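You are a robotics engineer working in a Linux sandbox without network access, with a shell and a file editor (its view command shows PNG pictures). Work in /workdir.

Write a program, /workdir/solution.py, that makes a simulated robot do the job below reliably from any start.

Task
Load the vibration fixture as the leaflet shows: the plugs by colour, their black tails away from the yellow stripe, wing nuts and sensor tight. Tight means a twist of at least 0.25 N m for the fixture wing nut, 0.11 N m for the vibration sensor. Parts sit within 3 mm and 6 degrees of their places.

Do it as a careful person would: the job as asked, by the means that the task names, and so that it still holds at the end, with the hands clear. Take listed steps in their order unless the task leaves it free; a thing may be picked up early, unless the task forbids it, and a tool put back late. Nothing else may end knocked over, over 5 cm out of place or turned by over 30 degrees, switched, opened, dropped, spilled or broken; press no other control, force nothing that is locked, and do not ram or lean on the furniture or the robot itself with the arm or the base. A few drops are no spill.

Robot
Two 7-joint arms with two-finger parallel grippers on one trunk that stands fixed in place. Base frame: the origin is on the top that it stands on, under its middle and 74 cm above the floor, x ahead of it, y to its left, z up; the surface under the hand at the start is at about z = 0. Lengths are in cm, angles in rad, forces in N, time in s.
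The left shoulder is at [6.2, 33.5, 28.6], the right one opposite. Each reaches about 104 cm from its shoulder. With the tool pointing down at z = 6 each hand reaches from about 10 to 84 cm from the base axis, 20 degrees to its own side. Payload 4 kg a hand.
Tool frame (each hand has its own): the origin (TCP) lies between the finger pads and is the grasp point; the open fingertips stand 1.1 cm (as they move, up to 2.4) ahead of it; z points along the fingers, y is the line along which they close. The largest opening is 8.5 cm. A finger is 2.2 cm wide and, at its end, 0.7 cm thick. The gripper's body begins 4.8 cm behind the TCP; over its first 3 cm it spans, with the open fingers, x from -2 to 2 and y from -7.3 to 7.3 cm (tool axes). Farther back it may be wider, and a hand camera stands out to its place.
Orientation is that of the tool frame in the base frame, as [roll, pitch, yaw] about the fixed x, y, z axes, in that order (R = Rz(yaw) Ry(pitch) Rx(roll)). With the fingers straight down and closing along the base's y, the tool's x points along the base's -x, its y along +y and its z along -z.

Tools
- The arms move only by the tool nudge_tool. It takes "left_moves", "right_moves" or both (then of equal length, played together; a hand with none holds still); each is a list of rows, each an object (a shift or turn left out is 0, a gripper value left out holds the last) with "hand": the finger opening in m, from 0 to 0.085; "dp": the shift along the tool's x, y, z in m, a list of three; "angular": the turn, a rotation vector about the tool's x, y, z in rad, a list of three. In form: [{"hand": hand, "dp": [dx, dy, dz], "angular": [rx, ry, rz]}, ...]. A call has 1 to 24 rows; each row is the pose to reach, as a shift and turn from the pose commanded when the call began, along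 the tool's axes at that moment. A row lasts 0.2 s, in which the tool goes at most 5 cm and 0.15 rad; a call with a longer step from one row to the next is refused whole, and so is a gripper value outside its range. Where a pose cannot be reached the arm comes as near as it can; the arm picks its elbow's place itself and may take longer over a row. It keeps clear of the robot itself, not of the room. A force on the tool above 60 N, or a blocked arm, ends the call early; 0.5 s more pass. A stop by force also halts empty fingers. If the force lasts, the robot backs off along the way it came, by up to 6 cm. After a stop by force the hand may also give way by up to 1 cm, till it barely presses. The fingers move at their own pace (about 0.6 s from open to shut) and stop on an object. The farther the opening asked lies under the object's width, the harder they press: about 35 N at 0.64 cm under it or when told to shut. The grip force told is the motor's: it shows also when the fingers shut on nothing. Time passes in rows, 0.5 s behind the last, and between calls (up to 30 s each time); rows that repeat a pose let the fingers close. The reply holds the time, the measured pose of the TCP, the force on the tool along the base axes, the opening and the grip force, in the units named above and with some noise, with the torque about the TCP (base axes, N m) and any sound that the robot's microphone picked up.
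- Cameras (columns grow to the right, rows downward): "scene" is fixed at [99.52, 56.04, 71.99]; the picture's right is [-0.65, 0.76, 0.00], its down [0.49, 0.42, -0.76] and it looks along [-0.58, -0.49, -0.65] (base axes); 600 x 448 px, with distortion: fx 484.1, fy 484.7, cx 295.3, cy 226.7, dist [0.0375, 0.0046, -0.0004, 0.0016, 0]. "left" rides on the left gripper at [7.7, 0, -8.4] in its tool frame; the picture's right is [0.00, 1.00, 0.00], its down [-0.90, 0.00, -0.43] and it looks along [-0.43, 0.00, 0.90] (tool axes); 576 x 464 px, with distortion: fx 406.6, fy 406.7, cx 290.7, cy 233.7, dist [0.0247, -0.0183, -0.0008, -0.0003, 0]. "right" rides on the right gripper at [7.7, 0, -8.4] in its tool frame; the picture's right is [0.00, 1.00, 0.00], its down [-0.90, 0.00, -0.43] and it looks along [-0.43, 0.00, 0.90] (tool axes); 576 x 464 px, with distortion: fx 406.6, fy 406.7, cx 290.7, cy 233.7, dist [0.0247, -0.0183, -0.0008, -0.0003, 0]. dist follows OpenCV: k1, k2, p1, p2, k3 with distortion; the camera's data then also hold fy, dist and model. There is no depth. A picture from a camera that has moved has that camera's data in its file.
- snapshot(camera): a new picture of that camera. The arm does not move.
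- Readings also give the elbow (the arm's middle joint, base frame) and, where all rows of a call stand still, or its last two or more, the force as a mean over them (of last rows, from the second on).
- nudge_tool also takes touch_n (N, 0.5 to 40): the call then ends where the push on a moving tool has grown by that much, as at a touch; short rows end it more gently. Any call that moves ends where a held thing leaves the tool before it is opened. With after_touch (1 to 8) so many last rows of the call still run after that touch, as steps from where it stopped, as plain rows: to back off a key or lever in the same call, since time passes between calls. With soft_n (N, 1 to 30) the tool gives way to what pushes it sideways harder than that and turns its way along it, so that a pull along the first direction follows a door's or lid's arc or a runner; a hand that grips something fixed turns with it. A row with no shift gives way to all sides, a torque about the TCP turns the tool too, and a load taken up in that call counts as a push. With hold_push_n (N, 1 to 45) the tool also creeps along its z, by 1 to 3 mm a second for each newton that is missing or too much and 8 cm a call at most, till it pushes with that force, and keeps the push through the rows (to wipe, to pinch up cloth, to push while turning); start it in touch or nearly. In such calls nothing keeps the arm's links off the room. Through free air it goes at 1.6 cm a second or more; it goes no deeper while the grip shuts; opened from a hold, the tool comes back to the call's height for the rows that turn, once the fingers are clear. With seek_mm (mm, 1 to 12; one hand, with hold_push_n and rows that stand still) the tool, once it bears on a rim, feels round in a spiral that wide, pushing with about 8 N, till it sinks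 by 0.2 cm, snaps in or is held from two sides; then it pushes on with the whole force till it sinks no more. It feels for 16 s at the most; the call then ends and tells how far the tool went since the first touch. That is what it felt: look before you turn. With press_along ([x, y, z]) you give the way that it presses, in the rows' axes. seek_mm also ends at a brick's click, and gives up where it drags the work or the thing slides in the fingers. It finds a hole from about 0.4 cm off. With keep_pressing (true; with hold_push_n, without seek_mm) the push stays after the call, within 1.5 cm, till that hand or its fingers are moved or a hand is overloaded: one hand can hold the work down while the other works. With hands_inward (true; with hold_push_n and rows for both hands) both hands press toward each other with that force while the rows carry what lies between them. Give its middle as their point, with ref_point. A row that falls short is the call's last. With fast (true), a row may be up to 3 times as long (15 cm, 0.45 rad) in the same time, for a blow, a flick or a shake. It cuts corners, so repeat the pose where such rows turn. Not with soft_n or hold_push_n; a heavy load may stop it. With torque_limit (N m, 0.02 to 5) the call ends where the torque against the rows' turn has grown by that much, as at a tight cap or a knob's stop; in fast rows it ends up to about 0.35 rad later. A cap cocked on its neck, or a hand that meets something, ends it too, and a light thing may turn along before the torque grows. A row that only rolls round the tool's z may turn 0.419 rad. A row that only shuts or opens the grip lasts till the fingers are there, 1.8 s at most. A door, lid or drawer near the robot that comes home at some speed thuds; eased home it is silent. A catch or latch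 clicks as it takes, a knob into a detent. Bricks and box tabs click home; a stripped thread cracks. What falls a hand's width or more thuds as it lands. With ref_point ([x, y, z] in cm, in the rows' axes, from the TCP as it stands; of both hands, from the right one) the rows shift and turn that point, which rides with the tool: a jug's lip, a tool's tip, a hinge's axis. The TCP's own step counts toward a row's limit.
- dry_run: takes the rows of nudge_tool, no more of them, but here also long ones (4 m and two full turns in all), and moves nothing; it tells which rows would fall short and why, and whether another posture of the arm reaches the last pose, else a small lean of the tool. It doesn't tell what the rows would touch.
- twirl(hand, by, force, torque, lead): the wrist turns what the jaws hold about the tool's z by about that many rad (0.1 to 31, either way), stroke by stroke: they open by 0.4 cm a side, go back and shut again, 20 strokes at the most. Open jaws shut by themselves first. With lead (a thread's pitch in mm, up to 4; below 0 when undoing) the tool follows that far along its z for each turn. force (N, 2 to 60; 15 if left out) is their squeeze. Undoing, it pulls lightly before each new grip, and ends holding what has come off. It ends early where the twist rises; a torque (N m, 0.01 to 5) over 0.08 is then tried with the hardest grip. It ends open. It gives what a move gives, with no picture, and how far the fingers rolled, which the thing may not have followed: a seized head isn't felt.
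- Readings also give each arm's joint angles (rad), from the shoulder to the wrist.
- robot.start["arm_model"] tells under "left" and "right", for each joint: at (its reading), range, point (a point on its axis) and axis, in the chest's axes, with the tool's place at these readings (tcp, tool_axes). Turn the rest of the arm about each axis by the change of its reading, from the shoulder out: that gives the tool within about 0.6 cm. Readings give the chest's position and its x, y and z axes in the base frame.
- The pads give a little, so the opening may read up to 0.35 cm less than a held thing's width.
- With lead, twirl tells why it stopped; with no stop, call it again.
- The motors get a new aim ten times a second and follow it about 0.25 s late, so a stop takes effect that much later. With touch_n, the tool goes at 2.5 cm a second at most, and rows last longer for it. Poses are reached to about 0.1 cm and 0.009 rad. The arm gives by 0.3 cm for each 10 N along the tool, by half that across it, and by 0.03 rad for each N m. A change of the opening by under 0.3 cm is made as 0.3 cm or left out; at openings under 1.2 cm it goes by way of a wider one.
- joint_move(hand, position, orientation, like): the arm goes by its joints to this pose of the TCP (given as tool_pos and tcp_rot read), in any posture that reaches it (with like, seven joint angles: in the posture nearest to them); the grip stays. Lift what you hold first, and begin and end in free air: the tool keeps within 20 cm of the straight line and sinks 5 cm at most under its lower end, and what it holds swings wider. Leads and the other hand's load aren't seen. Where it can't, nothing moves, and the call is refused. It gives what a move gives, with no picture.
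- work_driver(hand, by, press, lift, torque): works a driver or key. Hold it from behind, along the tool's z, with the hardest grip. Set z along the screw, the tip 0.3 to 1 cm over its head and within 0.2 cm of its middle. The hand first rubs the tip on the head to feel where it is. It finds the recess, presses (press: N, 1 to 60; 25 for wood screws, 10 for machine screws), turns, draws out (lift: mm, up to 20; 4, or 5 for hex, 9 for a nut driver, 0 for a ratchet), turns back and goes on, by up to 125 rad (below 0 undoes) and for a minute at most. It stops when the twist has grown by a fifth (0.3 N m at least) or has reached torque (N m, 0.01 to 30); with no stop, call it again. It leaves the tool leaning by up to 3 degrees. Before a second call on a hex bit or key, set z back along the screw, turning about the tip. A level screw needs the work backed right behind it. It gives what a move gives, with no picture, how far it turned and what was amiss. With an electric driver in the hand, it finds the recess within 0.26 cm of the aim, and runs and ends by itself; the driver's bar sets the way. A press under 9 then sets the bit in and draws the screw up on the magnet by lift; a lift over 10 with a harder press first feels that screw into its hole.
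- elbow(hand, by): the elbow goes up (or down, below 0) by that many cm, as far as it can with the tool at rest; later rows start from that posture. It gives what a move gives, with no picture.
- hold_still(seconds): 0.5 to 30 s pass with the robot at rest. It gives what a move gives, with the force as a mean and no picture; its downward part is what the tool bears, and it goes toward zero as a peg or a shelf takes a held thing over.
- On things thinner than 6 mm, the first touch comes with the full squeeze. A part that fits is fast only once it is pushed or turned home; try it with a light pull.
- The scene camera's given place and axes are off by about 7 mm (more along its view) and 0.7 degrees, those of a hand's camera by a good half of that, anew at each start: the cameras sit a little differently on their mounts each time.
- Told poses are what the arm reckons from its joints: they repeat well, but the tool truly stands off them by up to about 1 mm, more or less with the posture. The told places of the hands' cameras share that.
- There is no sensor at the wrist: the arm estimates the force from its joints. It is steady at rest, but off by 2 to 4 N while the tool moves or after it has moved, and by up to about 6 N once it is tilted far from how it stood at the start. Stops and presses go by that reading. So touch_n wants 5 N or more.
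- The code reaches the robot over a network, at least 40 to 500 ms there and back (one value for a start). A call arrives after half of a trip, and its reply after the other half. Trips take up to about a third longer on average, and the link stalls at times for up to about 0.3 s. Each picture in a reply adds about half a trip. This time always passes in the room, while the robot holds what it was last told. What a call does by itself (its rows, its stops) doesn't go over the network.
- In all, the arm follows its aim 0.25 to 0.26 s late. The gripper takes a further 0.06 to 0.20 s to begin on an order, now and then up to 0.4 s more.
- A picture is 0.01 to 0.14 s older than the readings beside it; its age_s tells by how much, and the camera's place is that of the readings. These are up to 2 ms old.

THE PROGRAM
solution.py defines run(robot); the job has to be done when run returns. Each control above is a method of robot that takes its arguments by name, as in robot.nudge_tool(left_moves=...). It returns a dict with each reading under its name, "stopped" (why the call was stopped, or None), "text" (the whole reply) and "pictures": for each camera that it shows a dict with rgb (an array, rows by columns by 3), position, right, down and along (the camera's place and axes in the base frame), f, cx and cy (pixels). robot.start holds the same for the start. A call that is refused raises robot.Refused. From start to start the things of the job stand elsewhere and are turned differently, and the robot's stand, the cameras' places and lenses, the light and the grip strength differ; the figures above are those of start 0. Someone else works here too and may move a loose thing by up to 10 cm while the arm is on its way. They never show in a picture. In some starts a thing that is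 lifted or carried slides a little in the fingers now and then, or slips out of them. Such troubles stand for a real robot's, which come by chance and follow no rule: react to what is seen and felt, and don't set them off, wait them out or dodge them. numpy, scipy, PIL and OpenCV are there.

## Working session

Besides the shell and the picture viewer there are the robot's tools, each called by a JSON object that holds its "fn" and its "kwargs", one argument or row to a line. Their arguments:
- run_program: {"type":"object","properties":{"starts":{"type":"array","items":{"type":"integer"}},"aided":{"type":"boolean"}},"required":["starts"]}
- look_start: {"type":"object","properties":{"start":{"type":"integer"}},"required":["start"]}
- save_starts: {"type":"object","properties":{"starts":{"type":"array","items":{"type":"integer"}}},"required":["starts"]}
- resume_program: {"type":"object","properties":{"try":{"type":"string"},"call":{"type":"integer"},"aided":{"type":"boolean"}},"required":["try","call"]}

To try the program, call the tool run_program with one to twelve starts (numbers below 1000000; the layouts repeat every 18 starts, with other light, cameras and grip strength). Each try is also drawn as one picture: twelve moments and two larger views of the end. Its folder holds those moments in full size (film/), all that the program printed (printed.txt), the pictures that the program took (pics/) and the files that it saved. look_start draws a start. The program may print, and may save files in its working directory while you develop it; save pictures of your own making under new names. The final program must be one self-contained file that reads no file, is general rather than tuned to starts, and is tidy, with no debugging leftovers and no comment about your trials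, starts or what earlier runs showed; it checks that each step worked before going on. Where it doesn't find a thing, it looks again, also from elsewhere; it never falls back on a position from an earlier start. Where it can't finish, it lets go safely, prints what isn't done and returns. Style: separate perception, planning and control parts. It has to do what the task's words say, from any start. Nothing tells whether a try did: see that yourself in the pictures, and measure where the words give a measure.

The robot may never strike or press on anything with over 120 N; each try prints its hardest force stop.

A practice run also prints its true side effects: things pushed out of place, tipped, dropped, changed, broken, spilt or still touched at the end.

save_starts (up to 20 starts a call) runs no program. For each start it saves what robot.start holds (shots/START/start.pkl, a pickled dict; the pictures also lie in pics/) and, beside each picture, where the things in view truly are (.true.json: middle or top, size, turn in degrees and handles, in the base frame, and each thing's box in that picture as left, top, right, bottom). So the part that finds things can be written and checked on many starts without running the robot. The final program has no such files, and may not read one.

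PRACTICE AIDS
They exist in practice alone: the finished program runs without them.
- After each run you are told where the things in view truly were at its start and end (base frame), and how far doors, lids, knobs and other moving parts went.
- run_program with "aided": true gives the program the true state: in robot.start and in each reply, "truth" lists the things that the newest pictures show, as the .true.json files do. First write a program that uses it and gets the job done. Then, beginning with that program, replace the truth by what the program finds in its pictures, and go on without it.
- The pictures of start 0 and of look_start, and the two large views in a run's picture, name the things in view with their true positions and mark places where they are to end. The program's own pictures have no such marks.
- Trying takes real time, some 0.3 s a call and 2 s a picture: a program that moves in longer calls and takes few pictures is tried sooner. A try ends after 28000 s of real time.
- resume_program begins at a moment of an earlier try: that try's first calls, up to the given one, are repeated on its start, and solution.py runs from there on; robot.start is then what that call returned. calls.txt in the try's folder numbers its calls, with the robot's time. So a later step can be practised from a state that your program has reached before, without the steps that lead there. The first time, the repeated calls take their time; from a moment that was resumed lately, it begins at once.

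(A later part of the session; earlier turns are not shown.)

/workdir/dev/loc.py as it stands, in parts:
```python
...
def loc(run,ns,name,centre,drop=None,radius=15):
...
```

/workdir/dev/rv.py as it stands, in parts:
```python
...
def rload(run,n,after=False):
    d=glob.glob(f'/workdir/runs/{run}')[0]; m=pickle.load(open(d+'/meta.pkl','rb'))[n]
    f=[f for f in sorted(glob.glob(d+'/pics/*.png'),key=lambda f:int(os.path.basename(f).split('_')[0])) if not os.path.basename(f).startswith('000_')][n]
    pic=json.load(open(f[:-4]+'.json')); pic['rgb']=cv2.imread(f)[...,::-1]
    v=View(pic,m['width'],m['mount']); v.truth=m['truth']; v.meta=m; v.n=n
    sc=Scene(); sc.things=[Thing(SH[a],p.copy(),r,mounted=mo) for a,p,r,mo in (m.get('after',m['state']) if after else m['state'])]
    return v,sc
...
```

```bash
cd /workdir && cat src/1_geometry.py
```

```text
"""Loads the vibration fixture: saddles, plugs, clamp bar, wing nuts and sensor.

Lengths are in cm, angles in rad, and a pose is a 4 x 4 matrix. The file has five parts:
geometry and part models, perception, planning, control, and the job itself.
"""
import itertools
from contextlib import suppress
from dataclasses import dataclass, field
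from functools import cached_property, lru_cache

import cv2
import numpy as np
from scipy.spatial.transform import Rotation

# ======================================================================================
# Geometry and part models
# ======================================================================================

PI = np.pi
UP = np.array([0.0, 0.0, 1.0])


def frame(position=(0, 0, 0), rotation=None):
    pose = np.eye(4)
    pose[:3, 3] = position
    if rotation is not None:
        pose[:3, :3] = rotation
    return pose


def shift(x=0.0, y=0.0, z=0.0):
    return frame((x, y, z))


def turn(vector):
    """Pose that turns by a rotation vector."""
    return frame(rotation=cv2.Rodrigues(np.asarray(vector, float))[0])


def about_x(angle):
    return turn((angle, 0, 0))


def about_y(angle):
    return turn((0, angle, 0))


def about_z(angle):
    return turn((0, 0, angle))


def inverse(pose):
    return np.linalg.inv(pose)


def apply(pose, points):
    return np.asarray(points, float) @ pose[:3, :3].T + pose[:3, 3]


def place_of(pose):
    return pose[:3, 3]


def yaw_of(pose):
    return np.arctan2(pose[1, 0], pose[0, 0])


def rotation_vector(pose):
    return Rotation.from_matrix(pose[:3, :3]).as_rotvec()


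def apart(a, b):
    """Distance and angle between two poses."""
    step = inverse(a) @ b
    return np.linalg.norm(place_of(step)), np.linalg.norm(rotation_vector(step))


def levelled(pose, height):
    """The pose with its z upright, at a given height."""
    return shift(*place_of(pose)[:2], height) @ about_z(yaw_of(pose))


def nudged(pose, change):
    """The pose shifted by change[:3] and turned about its origin by change[3:], in outer axes."""
    return frame(place_of(pose) + change[:3], turn(change[3:])[:3, :3] @ pose[:3, :3])


def raised(pose, height):
    return shift(z=height) @ pose


def wrap(angle):
    return (angle + PI) % (2 * PI) - PI


def unit(vector):
    return vector / np.linalg.norm(vector, axis=-1, keepdims=True)


DOWN = about_y(PI)


class Solid:
    """Convex body between two rings of corners.

    A mark is a flat patch on another body. Edges under the height sharp_from don't show well in pictures.
    """

    def __init__(self, low, high, paint, mark=False, sharp_from=-np.inf):
        self.low, self.high = np.array(low, float), np.array(high, float)
        self.paint, self.mark, self.sharp_from = paint, mark, sharp_from
        self.corners = np.vstack([self.low, self.high])
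        low, high = self.low, self.high
        next_low, next_high = np.roll(low, -1, axis=0), np.roll(high, -1, axis=0)
        cap = np.cross(low[1] - low[0], low[2] - low[0])
        normals = unit(np.vstack([cap, cap, np.cross(next_low - low, high - low)]))
        on_face = np.vstack([low[0], high[0], low])
        outward = np.sign(((on_face - self.corners.mean(0)) * normals).sum(1))
        self.normals = normals * outward[:, None]
        self.offsets = (self.normals * on_face).sum(1)
        sides = 2 + np.arange(len(low))
        self.edges = list(zip(
            np.vstack([low, high, low]), np.vstack([next_low, next_high, high]),
            np.r_[0 * sides, 0 * sides + 1, np.roll(sides, 1)], np.r_[sides, sides, sides]))

    def moved(self, pose):
        return Solid(apply(pose, self.low), apply(pose, self.high), self.paint, self.mark)


def block(xs, ys, zs, paint, **options):
    ring = [(xs[0], ys[0]), (xs[1], ys[0]), (xs[1], ys[1]), (xs[0], ys[1])]
    return Solid(*[[(x, y, z) for x, y in ring] for z in zs], paint, **options)


def column(diameters, zs, paint, x=0.0, sides=20, phase=0.0, **options):
    """Upright cylinder, cone or prism; the diameters are taken across the corners."""
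    angles = phase + 2 * PI * np.arange(sides) / sides
    rings = [np.c_[x + d / 2 * np.cos(angles), d / 2 * np.sin(angles), np.full(sides, z)]
             for d, z in zip(np.broadcast_to(diameters, 2), zs)]
    return Solid(*rings, paint, **options)


class Boxes:
    """A set of oriented boxes."""

    def __init__(self, centres, axes, halves):
        self.centres, self.axes, self.halves = centres, axes, halves

    @staticmethod
    def of(*spans):
        """Boxes given by their x, y and z ranges."""
        spans = np.array(spans, float).reshape(-1, 3, 2)
        return Boxes(spans.mean(2), np.tile(np.eye(3), (len(spans), 1, 1)),
                     abs(spans[..., 1] - spans[..., 0]) / 2)

    @staticmethod
    def join(sets):
        return Boxes(*[np.concatenate([getattr(boxes, name) for boxes in sets])
                       for name in ('centres', 'axes', 'halves')])

    def at(self, pose):
        return Boxes(apply(pose, self.centres), pose[:3, :3] @ self.axes, self.halves)

    def grown(self, margin):
        return Boxes(self.centres, self.axes, self.halves + margin)

    def lowest(self):
        """Height of the lowest corner of each box."""
        return self.centres[:, 2] - (abs(self.axes[:, 2]) * self.halves).sum(1)

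    def touches(self, other, margin=0.0):
        """Whether any box comes within the margin of any of the other's (separating axes)."""
        between = other.centres[None] - self.centres[:, None]
        reach = (abs(self.axes) @ self.halves[..., None])[:, None, :, 0] + \
                (abs(other.axes) @ other.halves[..., None])[None, :, :, 0]
        i, j = np.nonzero((abs(between) < reach + margin).all(2))
        if not len(i):
            return False
        own, its = self.axes[i].transpose(0, 2, 1), other.axes[j].transpose(0, 2, 1)
        lines = np.concatenate([own, its, np.cross(own[:, :, None], its[:, None]).reshape(-1, 9, 3)], 1)
        lines /= np.maximum(np.linalg.norm(lines, axis=2, keepdims=True), 1e-6)
        gaps = (abs(lines @ between[i, j][..., None]) - abs(lines @ self.axes[i]) @ self.halves[i][..., None]
                - abs(lines @ other.axes[j]) @ other.halves[j][..., None])
        return bool((gaps.max(1) < max(margin, 1e-3)).any())


class Shape:
    """What a kind of thing looks like (solids), what room it takes (boxes) and how it can rest."""

    def __init__(self, name, solids, boxes=None, rests=None, period=2 * PI, spacing=0.3, symmetries=(np.eye(4),)):
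        self.name, self.solids, self.boxes, self.symmetries = name, solids, boxes, symmetries
        self.rests = {key: self.grounded(pose) for key, pose in (rests or {'level': np.eye(4)}).items()}
        self.period, self.spacing = period, spacing

    @cached_property
    def corners(self):
        return np.vstack([solid.corners for solid in self.solids])

    @cached_property
    def middle(self):
        return (self.corners.min(0) + self.corners.max(0)) / 2

    @cached_property
    def radius(self):
        return np.linalg.norm(self.corners - self.middle, axis=1).max()

    def grounded(self, pose):
        """The pose shifted so that the shape's middle is over the origin and it rests on z = 0."""
        x, y, _ = apply(pose, self.middle)
        return shift(-x, -y, -apply(pose, self.corners)[:, 2].min()) @ pose

    @cached_property
    def edge_points(self):
        """Points along all edges: place, direction, both faces' normals, and the solid's number."""
        rows = []
        for number, solid in enumerate(self.solids):
            for start, end, one, two in solid.edges:
                length = np.linalg.norm(end - start)
                count = max(1, round(length / self.spacing)) if length > 0.05 and start[2] > solid.sharp_from else 0
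                rows += [(start + (end - start) * (k + 0.5) / count, (end - start) / length,
                          solid.normals[one], solid.normals[two], number) for k in range(count)]
        return [np.array(items) for items in zip(*rows)]

    @cached_property
    def inner_points(self):
        """About a hundred points scattered through the bodies, and their paints."""
        bodies, chance = [solid for solid in self.solids if not solid.mark], np.random.default_rng(0)
        sizes = np.array([np.sort(np.ptp(solid.corners, axis=0))[1:].prod() for solid in bodies])
        points, paints = [], []
        for solid, count in zip(bodies, np.ceil(100 * sizes / sizes.sum()).astype(int)):
            ring = chance.dirichlet(np.full(len(solid.low), 1.0 / len(solid.low)), count)
            points += list(ring @ solid.low + chance.random((count, 1)) * (ring @ (solid.high - solid.low)))
            paints += [solid.paint] * count
        return np.array(points), paints

    @cached_property
    def planes(self):
        """Face planes of the bodies (not the marks), and the index at which each body begins."""
        bodies = [solid for solid in self.solids if not solid.mark]
        return (np.vstack([solid.normals for solid in bodies]), np.hstack([solid.offsets for solid in bodies]),
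                np.cumsum([0] + [len(solid.offsets) for solid in bodies[:-1]]))

    def encloses(self, points, depth):
        """Which points lie at least that deep in one of the bodies."""
        normals, offsets, firsts = self.planes
        return (np.maximum.reduceat(points @ normals.T - offsets, firsts, axis=1) < -depth).any(1)


PLATE = 1.4
STUD_X, STUD_TOP = 8.8, 11.5
SADDLE_WIDTH, SADDLE_FLOOR, SLEEVE, POCKET_PITCH = 4.57, 0.8, 3.6, 4.6
BAR_WIDTH, BAR_THICKNESS, BAR_STUD_TOP = 3.15, 1.22, 1.9
PLUG_WIDTH, PLUG_TAIL = 2.79, 1.79
NUT_SPAN, NUT_BODY = 3.9, 1.69
SENSOR_FLATS, SENSOR_BODY = 1.9, 1.745


def base_shape():
    """Origin in the middle of the underside, x along the row of studs, the yellow stripe toward -y."""
    solids = [block((-10.46, 10.46), (-5.47, 5.47), (0, PLATE - 0.07), 'plate', sharp_from=0.7),
              block((-8.025, 8.025), (-5.205, -4.37), (PLATE, PLATE + 0.02), 'yellow', mark=True)]
    for x in (-STUD_X, STUD_X):
        solids += [column(0.7, (PLATE, 10.1), 'metal', x, sharp_from=np.inf),
                   column(0.8, (10.1, STUD_TOP - 0.12), 'metal', x),
                   column((0.8, 0.68), (STUD_TOP - 0.12, STUD_TOP), 'metal', x)]
    boxes = Boxes.of([(-10.5, 10.5), (-5.5, 5.5), (0, PLATE - 0.3)],
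                     *[[(x - 0.4, x + 0.4), (-0.4, 0.4), (PLATE, STUD_TOP)] for x in (-STUD_X, STUD_X)])
    return Shape('base', solids, boxes)


def saddle_shape():
    half = SADDLE_WIDTH / 2
    solids = [block((-9.98, 9.98), (-half, half), (0, SADDLE_FLOOR), 'white')]
    for x, side in itertools.product((-POCKET_PITCH, 0, POCKET_PITCH), (-1, 1)):
        solids.append(block((x + side * 1.45, x + side * 1.93), (-half, half), (SADDLE_FLOOR, 1.83), 'white'))
        solids.append(block((x - 1.45, x + 1.45), (side * 1.9, side * half), (SADDLE_FLOOR, 1.13), 'white'))
    for x in (-STUD_X, STUD_X):
        solids.append(column(2.2, (SADDLE_FLOOR, SLEEVE - 0.05), 'white', x))
        solids.append(column(1.18, (SLEEVE - 0.05, SLEEVE - 0.04), 'hole', x, mark=True))
    boxes = Boxes.of([(-10, 10), (-half, half), (0, 1.8)],
                     *[[(x - 1.1, x + 1.1), (-1.1, 1.1), (1.8, SLEEVE)] for x in (-STUD_X, STUD_X)])
    return Shape('saddle', solids, boxes, period=PI)


def bar_shape():
    half = BAR_WIDTH / 2
    solids = [block((-9.97, 9.97), (-half, half), (0, BAR_THICKNESS), 'red'),
              column(0.47, (BAR_THICKNESS, BAR_STUD_TOP), 'metal')]
    solids += [column(0.95, (BAR_THICKNESS, BAR_THICKNESS + 0.01), 'hole', x, mark=True) for x in (-STUD_X, STUD_X)]
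    boxes = Boxes.of([(-10, 10), (-half, half), (0, BAR_THICKNESS)], [(-0.25, 0.25), (-0.25, 0.25), (0, BAR_STUD_TOP)])
    return Shape('clamp bar', solids, boxes, period=PI)


def plug_shape(colour):
    """Origin in the middle of the coloured body, x toward the tail."""
    full = PLUG_WIDTH / np.cos(PI / 8)
    body = [((full - 0.26, full), (-1.79, -1.66)), (full, (-1.66, 1.66)), ((full, full - 0.26), (1.66, 1.79))]
    solids = [column(diameters, ends, colour, sides=8, phase=PI / 8) for diameters, ends in body]
    solids += [column(1.79, (-3.0, -1.79), 'metal'), column(PLUG_TAIL, (1.79, 3.6), 'dark'),
               column((1.46, 0.875), (3.6, 5.59), 'dark')]
    boxes = Boxes.of([(-1.8, 1.8), (-1.4, 1.4), (-1.4, 1.4)], [(-3.1, 5.6), (-0.88, 0.88), (-0.88, 0.88)])
    return Shape(colour + ' plug', [solid.moved(about_y(PI / 2)) for solid in solids], boxes, spacing=0.2,
                 symmetries=[about_x(k * PI / 4) for k in range(8)])


def tipped(angle):
    """Turns an upright part so that its top tips toward x and its own x lies along y."""
    return about_y(angle) @ about_z(PI / 2)


def nut_shape():
    """Origin in the middle of the foot, z along the thread, wings along x."""
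    profile = [(0.8, 0.22), (1.23, 0.3), (1.95, 1.1), (1.95, 1.81), (1.57, 2.02), (1.04, 1.79), (0.76, 1.23)]
    wings = [Solid(*[[(side * r, y, z) for r, z in profile] for y in (-0.18, 0.18)], 'metal') for side in (-1, 1)]
    boxes = Boxes.of([(-0.85, 0.85), (-0.85, 0.85), (0, 1.2)], [(-1.95, 1.95), (-0.2, 0.2), (0.3, 2.0)])
    rests = {'level': tipped(PI / 2), 'rolled left': about_x(0.34) @ tipped(PI / 2),
             'rolled right': about_x(-0.34) @ tipped(PI / 2), 'nose down': tipped(2.25),
             'upright': np.eye(4), 'inverted': tipped(PI)}
    return Shape('wing nut', [column(NUT_BODY, (0, 1.2), 'metal')] + wings, boxes, rests, spacing=0.15,
                 symmetries=[np.eye(4), about_z(PI)])


def sensor_shape():
    """Origin in the middle of the foot, z along the thread, two flats facing y."""
    solids = [column(SENSOR_FLATS / np.cos(PI / 6), (0, 0.9), 'brass', sides=6),
              column(SENSOR_BODY, (0.9, 2.57), 'brass'), column(0.35, (2.57, 3.13), 'metal', sides=12)]
    boxes = Boxes.of([(-1.1, 1.1), (-0.95, 0.95), (0, 2.6)], [(-0.2, 0.2), (-0.2, 0.2), (2.6, 3.15)])
    return Shape('sensor', solids, boxes, {'level': tipped(1.615), 'upright': np.eye(4)}, spacing=0.15,
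                 symmetries=[about_z(k * PI / 3) for k in range(6)])


def leaflet_shape():
    """Origin in the middle of the front foot edge; the board leans back toward y."""
    lean = about_x(-0.52)
    board = block((-21, 21), (0, 0.3), (0, 30.5), 'white').moved(lean)
    boxes = Boxes.join([Boxes.of([(-21, 21), (0, 10), (0, 30.5)]).at(lean), Boxes.of([(-21, 21), (10, 20), (0, 17)])])
    return Shape('leaflet', [board], boxes, spacing=1.0)


BASE, SADDLE, BAR, NUT, SENSOR, LEAFLET = (
    base_shape(), saddle_shape(), bar_shape(), nut_shape(), sensor_shape(), leaflet_shape())
BEAMS = (SADDLE, BAR)
PLUGS = {colour: plug_shape(colour) for colour in ('blue', 'orange', 'grey')}


def fingertip(opening):
    """How far the fingertips stand ahead of the TCP at an opening."""
    return np.sqrt(32.6 - (opening / 2 - 0.49) ** 2) - 3.27


def finger_boxes(opening):
    tip, half = fingertip(opening), opening / 2
    return Boxes.of(*[[(-1.1, 1.1), (side * half, side * (half + thickness)), (tip - 3.7, tip - back)]
                      for side in (-1, 1) for thickness, back in ((0.7, 0.0), (1.3, 0.6))])


def hand_boxes(opening):
    """Linkage, body, camera and wrist in the tool frame."""
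    tip, links, knuckles = fingertip(opening), opening / 2 + 3.2, max(6.3, opening / 2 + 3.1)
    return Boxes.of([(-1.4, 1.4), (-links, links), (tip - 5.5, tip - 3.5)],
                    [(-2, 2), (-knuckles, knuckles), (-9.8, tip - 5.5)],
                    [(-5.4, 3.7), (-3.7, 3.7), (-13, -8.2)], [(3.7, 10), (-2.3, 2.3), (-13, -8.1)],
                    [(-4.6, 8.1), (-4.6, 4.6), (-17.3, -13)], [(-4.6, 4.6), (-4.6, 4.6), (-36, -17.3)])


def post(x, y, radius, height):
    slab = Boxes.of([(-radius, radius), (-0.42 * radius, 0.42 * radius), (0, height)])
    return Boxes.join([slab.at(shift(x, y) @ about_z(k * PI / 4)) for k in range(4)])


CAMERA_ON_TOOL = frame((7.68, 0, -8.43), np.array([[0, -0.9026, -0.4305], [1, 0, 0], [0, -0.4305, 0.9026]]))
TRUNK = Boxes.join([post(0, 0, 4.8, 6.5), post(6.2, 33.5, 4.8, 34), post(6.2, -33.5, 4.8, 34),
                    Boxes.of([(-13, 7.3), (-2.6, 2.6), (6.5, 10.1)], [(-13, 2), (-2, 2), (10, 60)])])


@dataclass(eq=False)
class Thing:
    """A thing in the room, as last seen or placed."""
    shape: Shape
    pose: np.ndarray
    rest: str = 'level'
    score: float = 0.0
    support: float = 0.0
    mounted: bool = False
    failed_grips: list = field(default_factory=list)
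    stopovers: list = field(default_factory=list)

    @property
    def middle(self):
        return apply(self.pose, self.shape.middle)

    @property
    def floor(self):
        """The frame on the surface right under the thing's middle."""
        return self.pose @ inverse(self.shape.rests[self.rest])

    @property
    def boxes(self):
        return self.shape.boxes.at(self.pose)

    @property
    def on_mat(self):
        """Whether it rests on the mat in one of its usual ways."""
        return bool(abs(self.floor[2, 3]) < 0.01 and self.floor[2, 2] > 0.99999)
```

```bash
cd /workdir && cat src/4a_arm.py src/3a_reach.py; cat dev/harness.py
```

```text
# ======================================================================================
# Control
# ======================================================================================

class Trouble(Exception):
    """A step did not work."""


class Slipped(Exception):
    """What the hand held has left it."""


class Arm:
    """One arm with its gripper and camera; keeps track of the commanded pose (its aim)."""

    def __init__(self, robot, side):
        self.robot, self.side = robot, side
        self.reach = Reach(robot.start, side)
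        self.reply, self.bias = robot.start, np.zeros(3)
        self.aim = self.pose
        self.mount = np.eye(4)
        self.load, self.holds = None, None

    def reading(self, name):
        return np.array(self.reply[f'{self.side}_{name}'], float)

    @property
    def pose(self):
        rotation = Rotation.from_euler('xyz', self.reading('tcp_rot')).as_matrix()
        return frame(self.reading('tool_pos') + self.bias, rotation)

    @property
    def width(self):
        return float(self.reading('width'))

    def accept(self, reply, goal, trust=0.0):
        """Takes note of a move's reply; returns why the move ended short of its goal, or None.

        Rows count from the commanded pose, which isn't told: so the aim moves some way (trust) toward the reading.
        """
        self.reply, stopped = reply, reply['stopped']
        distance, angle = apart(goal, self.pose)
        if not stopped and (distance > 0.5 or angle > 0.06):
            stopped = 'fell short'
        miss = np.r_[place_of(self.pose) - place_of(goal), rotation_vector(self.pose @ inverse(goal))]
        self.aim = self.pose if stopped else nudged(goal, trust * miss * (1, 1, 1, 0.6, 0.6, 0.6))
        if self.load is not None:
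            self.load.pose = self.aim @ self.holds
            if 'left the tool' in (stopped or '') or self.width < 0.3:
                raise Slipped(f'the {self.load.shape.name} slipped out of the fingers')
        return stopped

    def play(self, steps, goal, opening=None, trust=0.0, **options):
        """One call of rows, each a shift and a rotation vector from the present aim."""
        rows = [{'dp': (np.array(way) / 100).tolist(), 'angular': [float(part) for part in spin]} for way, spin in steps]
        if opening is not None:
            rows[0]['hand'] = float(np.clip(opening, 0, 8.5)) / 100
        return self.accept(self.robot.nudge_tool(**{f'{self.side}_moves': rows}, **options), goal, trust)

    def follow(self, poses, opening=None, **options):
        """Moves through the poses; returns why it stopped early, or None."""
        for part in np.array_split(poses, np.ceil(len(poses) / 24)):
            steps = [inverse(self.aim) @ pose for pose in part]
            stopped = self.play([(place_of(step), rotation_vector(step)) for step in steps], part[-1], opening, **options)
            if stopped:
                return stopped
        return None

    def move(self, goal, opening=None, stride=ROW_SHIFT):
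        return self.follow(straight(self.aim, goal, stride=stride), opening)

    def feel(self, goal, force=6.0):
        """Moves slowly toward the goal till it touches something; returns how much of the way is left."""
        start = self.aim
        poses = straight(start, goal, stride=0.5)
        stopped = self.follow(poses, touch_n=force)
        way = place_of(goal) - place_of(start)
        left = (place_of(goal) - place_of(self.aim)) @ unit(way)
        if stopped and "row's line" in stopped:
            self.aim = frame(-left * unit(way)) @ goal
        return left

    def roll(self, angle, step, sink=0.0, **options):
        """Turns about the tool's axis while sinking along it."""
        count = int(np.ceil(abs(angle) / step))
        steps = [((0, 0, sink * k), (0, 0, angle * k)) for k in np.arange(1, count + 1) / count]
        return self.play(steps, self.aim @ shift(z=sink) @ about_z(angle), **options)

    def grip(self, opening):
        self.follow([self.aim] * 2, opening)

    def release(self, opening):
        self.load = None
        self.grip(opening)

    def swing_to(self, goal):
        """Goes by the joints to a pose in free air, ending with the elbow up."""
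        return self.accept(self.robot.joint_move(
            hand=self.side, position=place_of(goal).tolist(), like=self.reach.posture(goal)[0].tolist(),
            orientation=Rotation.from_matrix(goal[:3, :3]).as_euler('xyz').tolist()), goal)

    def raise_elbow(self):
        posture = self.reach.posture(self.aim)
        if posture is not None and posture[1][2] - self.reading('elbow')[2] > 3:
            self.accept(self.robot.elbow(hand=self.side, by=float(posture[1][2] - self.reading('elbow')[2])), self.aim)

    def look(self):
        """A picture with the arm at rest; the arm's position readings are kept in step with its camera's."""
        self.follow([self.aim])
        view = View(self.robot.snapshot(camera=self.side)['pictures'][self.side], self.width, self.mount)
        drift = 0.4 * (place_of(view.tool) - place_of(self.pose))
        self.bias, self.aim = self.bias + drift, frame(drift) @ self.aim
        return view


# ======================================================================================
# Planning
# ======================================================================================

ROW_SHIFT, ROW_TURN = 4.0, 0.14


class Reach:
    """Kinematics of one arm with its elbow up."""

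    def __init__(self, start, side):
        model = start['arm_model'][side]
        points = np.array(model['point']) + start['chest position']
        self.shoulder = points[1]
        self.upper, self.fore = np.linalg.norm(points[3] - points[1]), np.linalg.norm(points[5] - points[3])
        self.hand = np.linalg.norm(np.array(model['tcp']) + start['chest position'] - points[5])
        back, signs = np.eye(4), []
        for axis, angle in zip(unit(np.array(model['axis'])), model['at']):
            signs.append(np.sign((back[:3, :3] @ axis).sum()))
            back = back @ turn(-angle * axis)
        self.signs = np.array(signs)
        self.tool_at_zero = back[:3, :3] @ np.array(model['tool_axes']).T

    def posture(self, tool):
        """Joint angles, elbow and wrist for a tool pose, or None where the arm can't take it."""
        wrist = place_of(tool) - self.hand * tool[:3, 2]
        x, y, z = wrist - self.shoulder
        out, span = np.hypot(x, y), np.sqrt(x * x + y * y + z * z)
        if not (26.0 < span < self.upper + self.fore - 1.2 and out > 16.0):
            return None
        azimuth = np.arctan2(y, x)
        bend = PI - np.arccos((self.upper ** 2 + self.fore ** 2 - span ** 2) / (2 * self.upper * self.fore))
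        lean = np.arctan2(out, z) - np.arctan2(self.fore * np.sin(bend), self.upper + self.fore * np.cos(bend))
        rest = (about_z(azimuth) @ about_y(lean + bend))[:3, :3].T @ tool[:3, :3] @ self.tool_at_zero.T
        joints = np.array([azimuth, lean, 0, bend, np.arctan2(rest[1, 2], rest[0, 2]),
                           np.arccos(np.clip(rest[2, 2], -1, 1)), np.arctan2(rest[2, 1], -rest[2, 0])])
        if abs(azimuth) > 2.4 or abs(joints[4]) > 2.2 or not 0.2 < joints[5] < 1.97 or abs(joints[6]) > 2.97:
            return None
        elbow = self.shoulder + self.upper * apply(about_z(azimuth) @ about_y(lean), UP)
        return joints * self.signs, elbow, wrist

    def strain(self, tool):
        """How near a reachable pose comes to the arm's limits: 0 is at ease."""
        joints = abs(self.posture(tool)[0])
        near = np.array([joints[6] - 2.4, 0.75 - joints[3], joints[3] - 2.2, 0.5 - joints[5], joints[5] - 1.7])
        return 4 * np.maximum(near, 0).sum()

    @staticmethod
    def forearm(elbow, wrist):
        along = unit(elbow - wrist)
        across = unit(np.cross(UP, along))
        return Boxes((elbow + wrist)[None] / 2, np.c_[along, across, np.cross(along, across)][None],
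                     np.array([[np.linalg.norm(elbow - wrist) / 2, 5.0, 4.8]]))


def straight(start, goal, long_way=False, stride=ROW_SHIFT):
    """Evenly spaced poses after start up to goal; the tool's tilt and spin change separately."""
    tilts, spins = [], []
    for pose in (start, goal):
        axis = np.cross(-UP, pose[:3, 2])
        size = np.linalg.norm(axis)
        tilts.append(axis * (np.arctan2(size, -pose[2, 2]) / max(size, 1e-9)))
        spins.append(yaw_of(turn(-tilts[-1]) @ pose @ DOWN))
    tilt, spin, way = tilts[1] - tilts[0], wrap(spins[1] - spins[0]), place_of(goal) - place_of(start)
    if long_way:
        spin -= 2 * PI * np.sign(spin)
    count = int(np.ceil(max(np.linalg.norm(way) / stride, (np.linalg.norm(tilt) + abs(spin)) / ROW_TURN, 1e-6)))
    return [frame(place_of(start) + way * k) @ turn(tilts[0] + tilt * k) @ about_z(spins[0] + spin * k) @ DOWN
            for k in np.arange(1, count + 1) / count]


class Space:
    """Where one arm may go among given obstacles, with its opening and what it holds."""

    def __init__(self, reach, obstacles, opening, load=None):
        self.reach, self.obstacles, self.load = reach, obstacles, load
        self.fingers, self.hand = finger_boxes(opening), hand_boxes(opening)

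    def allows(self, tool, margin=0.0):
        posture = self.reach.posture(tool)
        if posture is None:
            return False
        hand = Boxes.join([self.hand.at(tool).grown(0.25), Reach.forearm(*posture[1:])])
        near = self.fingers.at(tool)
        if self.load is not None:
            near = Boxes.join([near, self.load.at(tool)])
        return (hand.lowest().min() > 0.5 + margin and near.lowest().min() > margin - 0.45
                and not Boxes.join([hand, near]).touches(self.obstacles, margin))

    def passable(self, start, poses, margin):
        """Whether the arm can follow the poses; less room is asked close to both ends."""
        postures = [self.reach.posture(pose) for pose in poses]
        if any(posture is None for posture in postures):
            return False
        first = self.reach.posture(start)
        joints = [posture[0] for posture in ([first] if first else []) + postures]
        if len(joints) > 1 and abs(np.diff(joints, axis=0)).max() > 0.8:
            return False
        ends = np.array([place_of(start), place_of(poses[-1])])
        for before, pose in zip([start] + poses, poses):
            for probe in (straight(before, pose, stride=2.0) if place_of(pose)[2] < 22 else [pose]):
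                from_ends = np.linalg.norm(ends[:, :2] - place_of(probe)[:2], axis=1).min()
                if not self.allows(probe, min(margin, 0.3 * from_ends)):
                    return False
        return True

    def route(self, start, goal, margin=1.0):
        """The lowest clear way between two poses, as a list of rows; None if there is none."""
        lifts = sorted(itertools.product((0, 4, 9, 16, 26, 36), repeat=2), key=sum)
        for detour in (False, True):
            for rise, fall in lifts:
                leave, arrive = raised(start, rise), raised(goal, fall)
                if (rise and not self.allows(leave)) or (fall and not self.allows(arrive)):
                    continue
                for long_way in (False, True):
                    across = self.swept(leave, arrive, long_way) if detour else straight(leave, arrive, long_way)
                    poses = (straight(start, leave) if rise else []) + across + (straight(arrive, goal) if fall else [])
                    if self.passable(start, poses, margin):
                        return poses
        return None

    def swept(self, start, goal, long_way):
        """Like a straight way, but on an arc about the shoulder that leans toward the arm's easy working radius."""
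        ends = np.array([complex(*(place_of(pose) - self.reach.shoulder)[:2]) for pose in (start, goal)])
        poses = straight(start, goal, long_way, ROW_SHIFT / 2)
        swept = []
        for k, pose in zip(np.arange(1, len(poses) + 1) / len(poses), poses):
            radius, azimuth = abs(ends) @ (1 - k, k), np.angle(ends) @ (1 - k, k)
            leeway = 0.2 * abs(ends[1] - ends[0])
            radius += np.clip(45 - radius, -leeway, leeway) * np.sin(PI * k)
            x, y = self.reach.shoulder[:2] + radius * np.array([np.cos(azimuth), np.sin(azimuth)])
            swept.append(frame((x, y, pose[2, 3]), pose[:3, :3]))
        return swept


def looking_at(target, distance, yaw, slant=0.0):
    """Tool pose whose camera sees the target in mid picture; at slant 0 it looks straight down."""
    rotation = about_z(yaw) @ DOWN @ about_y(0.445 - slant)
    return frame(target) @ rotation @ frame(-apply(CAMERA_ON_TOOL, (0, 0, distance)))




def shows_whole(tool, thing):
    """Whether the hand's camera has all of a thing in its picture, and looks down on it steeply enough."""
    camera = tool @ CAMERA_ON_TOOL
    corners = apply(inverse(camera) @ thing.pose, thing.shape.corners)
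    return bool((abs(corners[:, :2]) < (0.62, 0.5) * corners[:, 2:]).all()
                and unit(place_of(camera) - thing.middle)[2] > 0.75)


# ---- development harness ----
import pickle, time, traceback, functools
_log = open('log.txt', 'w'); _depth = [0]; _meta = []; _job = [None]; _truth = [None]; _sim = [0]
_open = [False]
def P(*a):
    print('\n' * _open[0] + '  ' * _depth[0] + ' '.join(map(str, a)), file=_log, flush=True, end='' if a[0] == '.' else '\n'); _open[0] = a[0] == '.'
def _r(x, n=2): return np.round(np.asarray(x, float), n).tolist()
def _s(x):
    if isinstance(x, Thing): return f'<{x.shape.name} {x.rest} {_r(x.middle)} yaw {np.degrees(yaw_of(x.floor)):.1f} t{np.degrees(np.arccos(min(x.floor[2, 2], 1))):.0f} s{x.score:.2f}/{x.support:.2f}>'
    if isinstance(x, Transfer): return f'<T {x.arm.side} {_s(x.thing)} grip {_r(x.grip.name)} to {_r(place_of(x.goal), 1)} {x.outcome.rest if x.outcome else "seat"} st{x.stroke:.1f} c{x.cost:.1f}>'
    if isinstance(x, Arm): return x.side
    if isinstance(x, Thread): return ''
    if isinstance(x, Task): return x.name
    if isinstance(x, View): return f'v{x.n}'
    if isinstance(x, np.ndarray): return str(_r(place_of(x)) if x.shape == (4, 4) else _r(x))
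    if isinstance(x, (list, tuple)): return '[' + ','.join(map(_s, x[:9])) + ']'
    if isinstance(x, float): return f'{x:.2f}'
    if isinstance(x, dict) or callable(x): return '..'
    return str(x)[:90]
def _truth_of(t):
    T = [u for u in _truth[0] or [] if t.shape.name.split()[-1] in u['name'] and t.shape.name.split()[0] in u['name']]
    if not T: return ''
    u = min(T, key=lambda u: np.linalg.norm(np.array(u['centre']) - t.middle)); return f"TRUE {u['centre']} yaw {u['yaw']} tilt {u['tilt']} z {u['foot_top_z']}"
def _trace(cls, name, brief=False):
    f = getattr(cls, name)
    @functools.wraps(f)
    def g(self, *a, **k):
        if not brief: P(name, *map(_s, a))
        before = [(x, x.pose.copy()) for x in a if isinstance(x, Thing)] or ([(self.base, self.base.pose.copy())] if name == 'track_fixture' else [])
        _depth[0] += 1; t = time.process_time()
        try: r = f(self, *a, **k)
        except Exception as e:
            P('!!', type(e).__name__, e); raise
        finally: _depth[0] -= 1
        more = ''.join(f' d{_r(place_of(inverse(p) @ x.pose))} r{_r(np.degrees(rotation_vector(inverse(p) @ x.pose)), 1)} sup{x.support:.2f} {_truth_of(x)}' for x, p in before if cls is Scene)
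        if brief: P(name, *map(_s, a), '->', _s(r), more, f'cpu{time.process_time() - t:.1f}')
        elif r is not None: P('=>', name, _s(r))
        if cls is Scene and _meta: _meta[-1]['after'] = _state()
        return r
    setattr(cls, name, g)
def _state(): return [(t.shape.name, t.pose.copy(), t.rest, t.mounted) for t in _job[0].scene.things]
for n in 'survey calibrate search inspect pick put_down let_go work_free withdraw sight slide_on lay_in start_on screw_down proves_tight'.split():
    if hasattr(Worker, n): _trace(Worker, n)
for n in ('mount', 'put_back', 'review_plugs'): _trace(Job, n)
_trace(Job, 'next_transfer', True)
for n in 'take_stock sharpen recognise relocate track_fixture track_part track_held track_turn'.split(): _trace(Scene, n, True)
_accept = Arm.accept
def _accept2(self, reply, goal, trust=0.0):
    self.reply = reply; p = self.pose
    print(' e', _r(place_of(p) - place_of(goal)), _r(rotation_vector(p @ inverse(goal)) * 1000, 0), file=_log, flush=True); _open[0] = False
    return _accept(self, reply, goal, trust)
Arm.accept = _accept2
_look = Arm.look
def _look2(self):
    v = _look(self); v.n = len(_meta)
    _meta.append(dict(side=self.side, tool=v.tool, width=v.opening, mount=self.mount, state=_state(), truth=_truth[0], time=_sim[0], holds=self.holds))
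    pickle.dump(_meta, open('meta.pkl', 'wb')); return v
Arm.look = _look2
DROP = 0.3
_rng = np.random.default_rng(); _fuse = [None, None, 0]
def _drop_now(n, k):
    """practice only: open the fingers at a random moment of a carry"""
    arm = next((a for a in _job[0].arms if a.load is not None), None) if _job[0] and hasattr(_job[0], 'arms') else None
    if arm is None: _fuse[0] = None; return False
    if _fuse[0] is None:
        _fuse[:] = [arm, _rng.integers(6, 26) if _rng.random() < DROP else 1e9, 0]
    rows = k.get(arm.side + '_moves')
    if not rows: return False
    weight = min(1.0, 10 / len(rows)); left = (_fuse[1] - _fuse[2]) / weight; _fuse[2] += len(rows) * weight
    if left >= len(rows): return False
    i = max(int(left), 0); rows[i]['hand'] = min(arm.width + 1.0, 8.5) / 100; del rows[i + 2:]; k.pop('touch_n', None); _fuse[1] = 1e9
    if len(rows) < i + 2: rows.append(dict(rows[-1]))
    return True
class _Robot:
    def __init__(s, r): s._r = r; s.start = r.start; s.Refused = r.Refused
    def __getattr__(s, n):
        def call(**k):
            drop = _drop_now(n, k)
            r = getattr(s._r, n)(**k)
            if drop: r = dict(r, stopped='INJECTED: the held thing left the tool')
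            _truth[0] = r.get('truth', _truth[0]); _sim[0] = r.get('time_s', _sim[0])
            h = k.get('hand') or ('left' if 'left_moves' in k else 'right' if 'right_moves' in k else None)
            if h:
                rows = k.get(h + '_moves', []); st = (r['stopped'] or '').replace('stopped in ', '').split(';')[0].replace('the force on the tool changed by as much as was asked', 'TOUCH')[:60]
                opts = {a: b for a, b in k.items() if a not in ('left_moves', 'right_moves', 'hand', 'position', 'orientation', 'like')}
                snd = [l for l in r['text'].split('\n') if 'sound' in l.lower() or 'heard' in l.lower()]
                P('.', r['time_s'], n[:5], h[0], len(rows), *([f"h{rows[0]['hand'] * 100:.1f}"] if rows and 'hand' in rows[0] else []), opts or '', r[h + '_tool_pos'], 'w', r[h + '_width'], 'F', r[h + '_wrist_force'], 'Mz', r[h + '_moment'][2], 'q', _r(r[h + '_joint angles'][2::2], 1), st, *snd)
            return r
        return call
_run = run
_init = Job.__init__
def _init2(self, robot): _job[0] = self; _init(self, robot)
Job.__init__ = _init2
def run(robot):
    t = time.time()
    try: _run(_Robot(robot))
    except Exception:
        P(traceback.format_exc()); print(traceback.format_exc()[-600:])
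    pickle.dump(_meta, open('meta.pkl', 'wb'))
    P('END sim', _sim[0], 'real', round(time.time() - t), 'cpu', round(time.process_time()), 'undone', [t.name for t in _job[0].undone()])
```

```bash
cd /workdir && cat dev/lg.sh dev/loc.py dev/rv.py dev/ed.py; ls runs/028_start6 | head; dev/lg.sh 028_start6 | tail -30
```

```text
#!/bin/bash
# compact log
for d in "$@"; do echo "== $d"; grep -v "^ *\. " /workdir/runs/$d/log.txt | sed -E 's/^( *)(pick|mount [a-z ]+|sight|put_down|inspect [a-z]+) <.*/\1\2/; s/ cpu[0-9.]+$//; s/ level / /g; s/ z \[[^]]*\]//' | grep -vE "^ *(=> (sight|inspect True|pick True|survey)|sight$|pick$|inspect|calibrate|survey|sharpen)" | cut -c1-${W:-210}; done
exec(open('/workdir/dev/rv.py').read().split("if __name__")[0])
def truth_str(v,name):
    return [(u['centre'],u['yaw'],u['tilt']) for u in v.truth or [] if name.split()[-1] in u['name'] and name.split()[0] in u['name']]
def loc(run,ns,name,centre,drop=None,radius=15):
    L=[rload(run,n) for n in ns]; V=[l[0] for l in L]; sc=L[-1][1]; S=SH[name]
    known=[t for t in sc.things if not (t.shape is S and np.linalg.norm(t.middle-centre)<(drop or 0))]
    t0=time.process_time(); C=[Clues(v,known) for v in V]; t1=time.process_time()
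    a=find_on_mat(C,S,np.array(centre),radius,S.rests,2); t2=time.process_time(); b=find_anyhow(C,S,np.array(centre),radius); t3=time.process_time()
    print(run,ns,name,f'cpu {t1-t0:.1f} {t2-t1:.1f} {t3-t2:.1f}',truth_str(V[-1],name))
    for tag,F,k in (('mat',a,1),('any',b,3)):
        for t in sorted(F,key=lambda t:-t.score)[:k]: print('  ',tag,t.rest,np.round(t.middle,2),f'yaw {np.degrees(yaw_of(t.floor)):.0f} tilt {np.degrees(np.arccos(min(1,t.floor[2,2]))):.0f} fz {t.floor[2,3]:.2f} s {t.score:.2f} sup {t.support:.2f}')
    best=max(a+b,key=lambda t:t.score)
    return V,C,best,known
exec(open('/workdir/dev/pv.py').read())
import json
SH={s.name:s for s in KIT}
def rload(run,n,after=False):
    d=glob.glob(f'/workdir/runs/{run}')[0]; m=pickle.load(open(d+'/meta.pkl','rb'))[n]
    f=[f for f in sorted(glob.glob(d+'/pics/*.png'),key=lambda f:int(os.path.basename(f).split('_')[0])) if not os.path.basename(f).startswith('000_')][n]
    pic=json.load(open(f[:-4]+'.json')); pic['rgb']=cv2.imread(f)[...,::-1]
    v=View(pic,m['width'],m['mount']); v.truth=m['truth']; v.meta=m; v.n=n
    sc=Scene(); sc.things=[Thing(SH[a],p.copy(),r,mounted=mo) for a,p,r,mo in (m.get('after',m['state']) if after else m['state'])]
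    return v,sc
def show(items,nc=2,scl=1.4,box=None):
    ims=[]
    for it in items:
        run,n=it.split(':'); v,sc=rload(run,int(n),True)
        T=[t for t in sc.things if t.shape is not LEAFLET and shown(v,t)>0.05]
        im=overlay(v,T,sc.things,sc=scl,box=box and (apply(v.tool,(0,0,box[0])),box[1])); cv2.putText(im,it,(3,14),0,.5,(0,255,255),1); ims.append(im)
    sheet(ims,nc)
if __name__=='__main__' and sys.argv[0].endswith('rv.py'):
    a=sys.argv[1:]; box=None
    if a[2].startswith('b'): box=tuple(map(int,a.pop(2)[1:].split(',')))
    show(a[2:],int(a[0]),float(a[1]),box)
def sub(f,a,b):
    f='/workdir/src/'+f if '/' not in f else f
    s=open(f).read(); assert s.count(a)==1,(f,a,s.count(a)); open(f,'w').write(s.replace(a,b))
def redef(f,name,new,indent=4):
    """replace the def/class block called name"""
    import re
    f='/workdir/src/'+f; L=open(f).read().split('\n'); pad=' '*indent
    i=[k for k,l in enumerate(L) if re.match(pad+r'(def|class) '+name+r'\b',l)]; assert len(i)==1,(name,i); i=i[0]
    j=i+1
    while j<len(L) and (not L[j].strip() or L[j].startswith(pad+' ')): j+=1
    while not L[j-1].strip(): j-=1
    L[i:j]=new.strip('\n').split('\n') if new.strip() else []; open(f,'w').write('\n'.join(L))
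calls.txt
film
film.png
log.txt
meta.pkl
pics
printed.txt
solution.py
  start_on left [49.08, 25.21, 9.82]
  => start_on True
  screw_down left [49.08, 25.21, 9.82] 3.14
    proves_tight left 
    => proves_tight True
  => screw_down True
  track_fixture v98 -> True  d[0.02, -0.04, 0.0] r[0.0, 0.0, -0.0] sup0.73 TRUE [45.3, 17.3, 5.7] yaw 65.0 tilt 0
  track_turn v98 <wing nut upright [49.12, 25.21, 10.83] yaw 42.6 t0 s0.59/0.77> -> None  d[0.0, -0.0, 0.0] r[0.0, 0.0, 157.8] sup0.77 TRUE [49.1, 25.2, 10.9] yaw 42.0 tilt 0
=> mount True
next_transfer [vibration sensor] -> [vibration sensor,<T right <sensor [38.41, -12.65, 0.92] yaw 147.4 t0 s0.91/0.93> grip [0.01, 0.0, -0.79, 0.0, 1.74] to [45.0, -5.0, 0.0] upright st0.0 c3.8>] 
  recognise [v99] <sensor [38.3, -12.67, 0.92] yaw 150.7 t0 s0.87/0.76> -> True  d[-0.01, 0.0, 0.08] r[-0.0, 3.3, -0.1] sup0.76 TRUE [38.3, -12.7, 0.9] yaw 149.0 tilt 92
next_transfer [vibration sensor] -> [vibration sensor,<T right <sensor [38.3, -12.67, 0.92] yaw 150.7 t0 s0.87/0.76> grip [0.01, 0.0, -0.79, 0.0, 1.74] to [45.0, -5.0, 0.0] upright st0.0 c3.9>] 
  withdraw right
put_down
next_transfer [vibration sensor] -> [vibration sensor,<T left <sensor upright [45.0, -5.0, 1.56] yaw -120.0 t0 s0.87/0.76> grip [0.0, 0.0, 0.0, 0.0, 1.9] to [45.4, 17.3, 9.8] seat st3.1 c2.4>] 
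  recognise [v100] <sensor upright [44.92, -5.11, 1.56] yaw -59.1 t0 s0.85/0.78> -> True  d[0.13, -0.01, 0.0] r[0.0, 0.0, 60.9] sup0.78 TRUE [44.9, -5.2, 1.6] yaw -29.0 tilt 0
next_transfer [vibration sensor] -> [vibration sensor,<T left <sensor upright [44.92, -5.11, 1.56] yaw -59.1 t0 s0.85/0.78> grip [0.0, 5.24, 0.0, 0.0, 1.9] to [45.4, 17.3, 9.8] seat st3.1 c1.4>] 
mount vibration sensor
    !! Slipped the sensor slipped out of the fingers
  !! Slipped the sensor slipped out of the fingers
search left <sensor upright [45.19, 10.57, 15.74] yaw 48.6 t0 s0.85/0.78> [[45.42, 17.29, 9.82]]
  relocate [v101,v102,v103] <sensor upright [45.19, 10.57, 15.74] yaw 48.6 t0 s0.85/0.78> [45.19, 10.57, 15.74] [[45.42, 17.29, 9.82]] -> False  d[0.0, -0.0, 0.0] r[-0.0, 0.0, -0.0] sup0.78 TRUE [45.5, 9.2, 3.0
  relocate [v104,v105,v106] <sensor upright [45.19, 10.57, 15.74] yaw 48.6 t0 s0.85/0.78> [45.38, 17.25, 5.75] [[45.42, 17.29, 9.82]] -> False  d[0.0, -0.0, 0.0] r[-0.0, 0.0, -0.0] sup0.78 TRUE [45.5, 9.2, 3.0]
  relocate [v107,v108,v109] <sensor upright [45.19, 10.57, 15.74] yaw 48.6 t0 s0.85/0.78> [45.19, 10.57, 15.74] [[45.42, 17.29, 9.82]] -> False  d[0.0, -0.0, 0.0] r[-0.0, 0.0, -0.0] sup0.78 TRUE [45.5, 9.2, 3.0
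  relocate [v110,v111,v112] <sensor upright [45.19, 10.57, 15.74] yaw 48.6 t0 s0.85/0.78> [45.38, 17.25, 5.75] [[45.42, 17.29, 9.82]] -> False  d[0.0, -0.0, 0.0] r[-0.0, 0.0, -0.0] sup0.78 TRUE [45.5, 9.2, 3.0]
    take_stock [v113,v114,v115,v116,v117,v118,v119,v120,v121] -> None 
    take_stock [v122,v123,v124,v125,v126,v127,v128,v129,v130] -> None 
    take_stock [v131,v132,v133,v134,v135,v136,v137,v138,v139] -> None 
  !! Trouble no way was found to take a sensor to its seat
END sim 1503.4 real 1732 cpu 214 undone ['vibration sensor']
```

```bash
cd /workdir && python dev/rv.py 3 1 028_start6:101 028_start6:102 028_start6:103 028_start6:104 028_start6:105 028_start6:106 && python -c "
exec(open('dev/loc.py').read())
v,sc=rload('028_start6',103)
print([u for u in v.truth if 'sensor' in u['name'] or 'base' in u['name']])
loc('028_start6',[101,102,103],'sensor',[45.19,10.57,15.74])
loc('028_start6',[104,105,106],'sensor',[45.38,17.25,5.75])
"
```

```text
[{'name': 'fixture base', 'centre': [45.3, 17.3, 5.7], 'size': [21.0, 11.0, 11.5], 'yaw': 65.0, 'tilt': 0, 'foot_top_z': [0.0, 11.5]}, {'name': 'vibration sensor', 'centre': [45.5, 9.2, 3.0], 'size': [1.9, 2.2, 3.2], 'yaw': 72.0, 'tilt': 0, 'foot_top_z': [1.4, 4.6]}]
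028_start6 [101, 102, 103] sensor cpu 0.2 1.2 1.4 [([45.5, 9.2, 3.0], 72.0, 0)]
   mat upright [45.45  9.09  1.56] yaw -142 tilt 0 fz 0.00 s 0.02 sup 0.50
   any level [46.03  9.52  2.78] yaw 48 tilt 31 fz 1.99 s 0.40 sup 0.30
   any upright [45.86  9.39  3.03] yaw 157 tilt 37 fz 1.79 s 0.39 sup 0.44
   any level [45.55  8.81  2.69] yaw -128 tilt 31 fz 1.90 s 0.38 sup 0.31
028_start6 [104, 105, 106] sensor cpu 0.1 0.9 1.2 [([45.5, 9.2, 3.0], 72.0, 0)]
   mat upright [45.52  8.81  1.56] yaw -119 tilt 0 fz 0.00 s 0.00 sup 0.43
   any level [45.63  9.19  2.29] yaw -134 tilt 4 fz 1.38 s 0.47 sup 0.56
   any level [45.26  8.89  3.32] yaw -146 tilt 39 fz 2.61 s 0.46 sup 0.53
   any level [45.22  8.87  2.59] yaw -148 tilt 30 fz 1.79 s 0.45 sup 0.55
```

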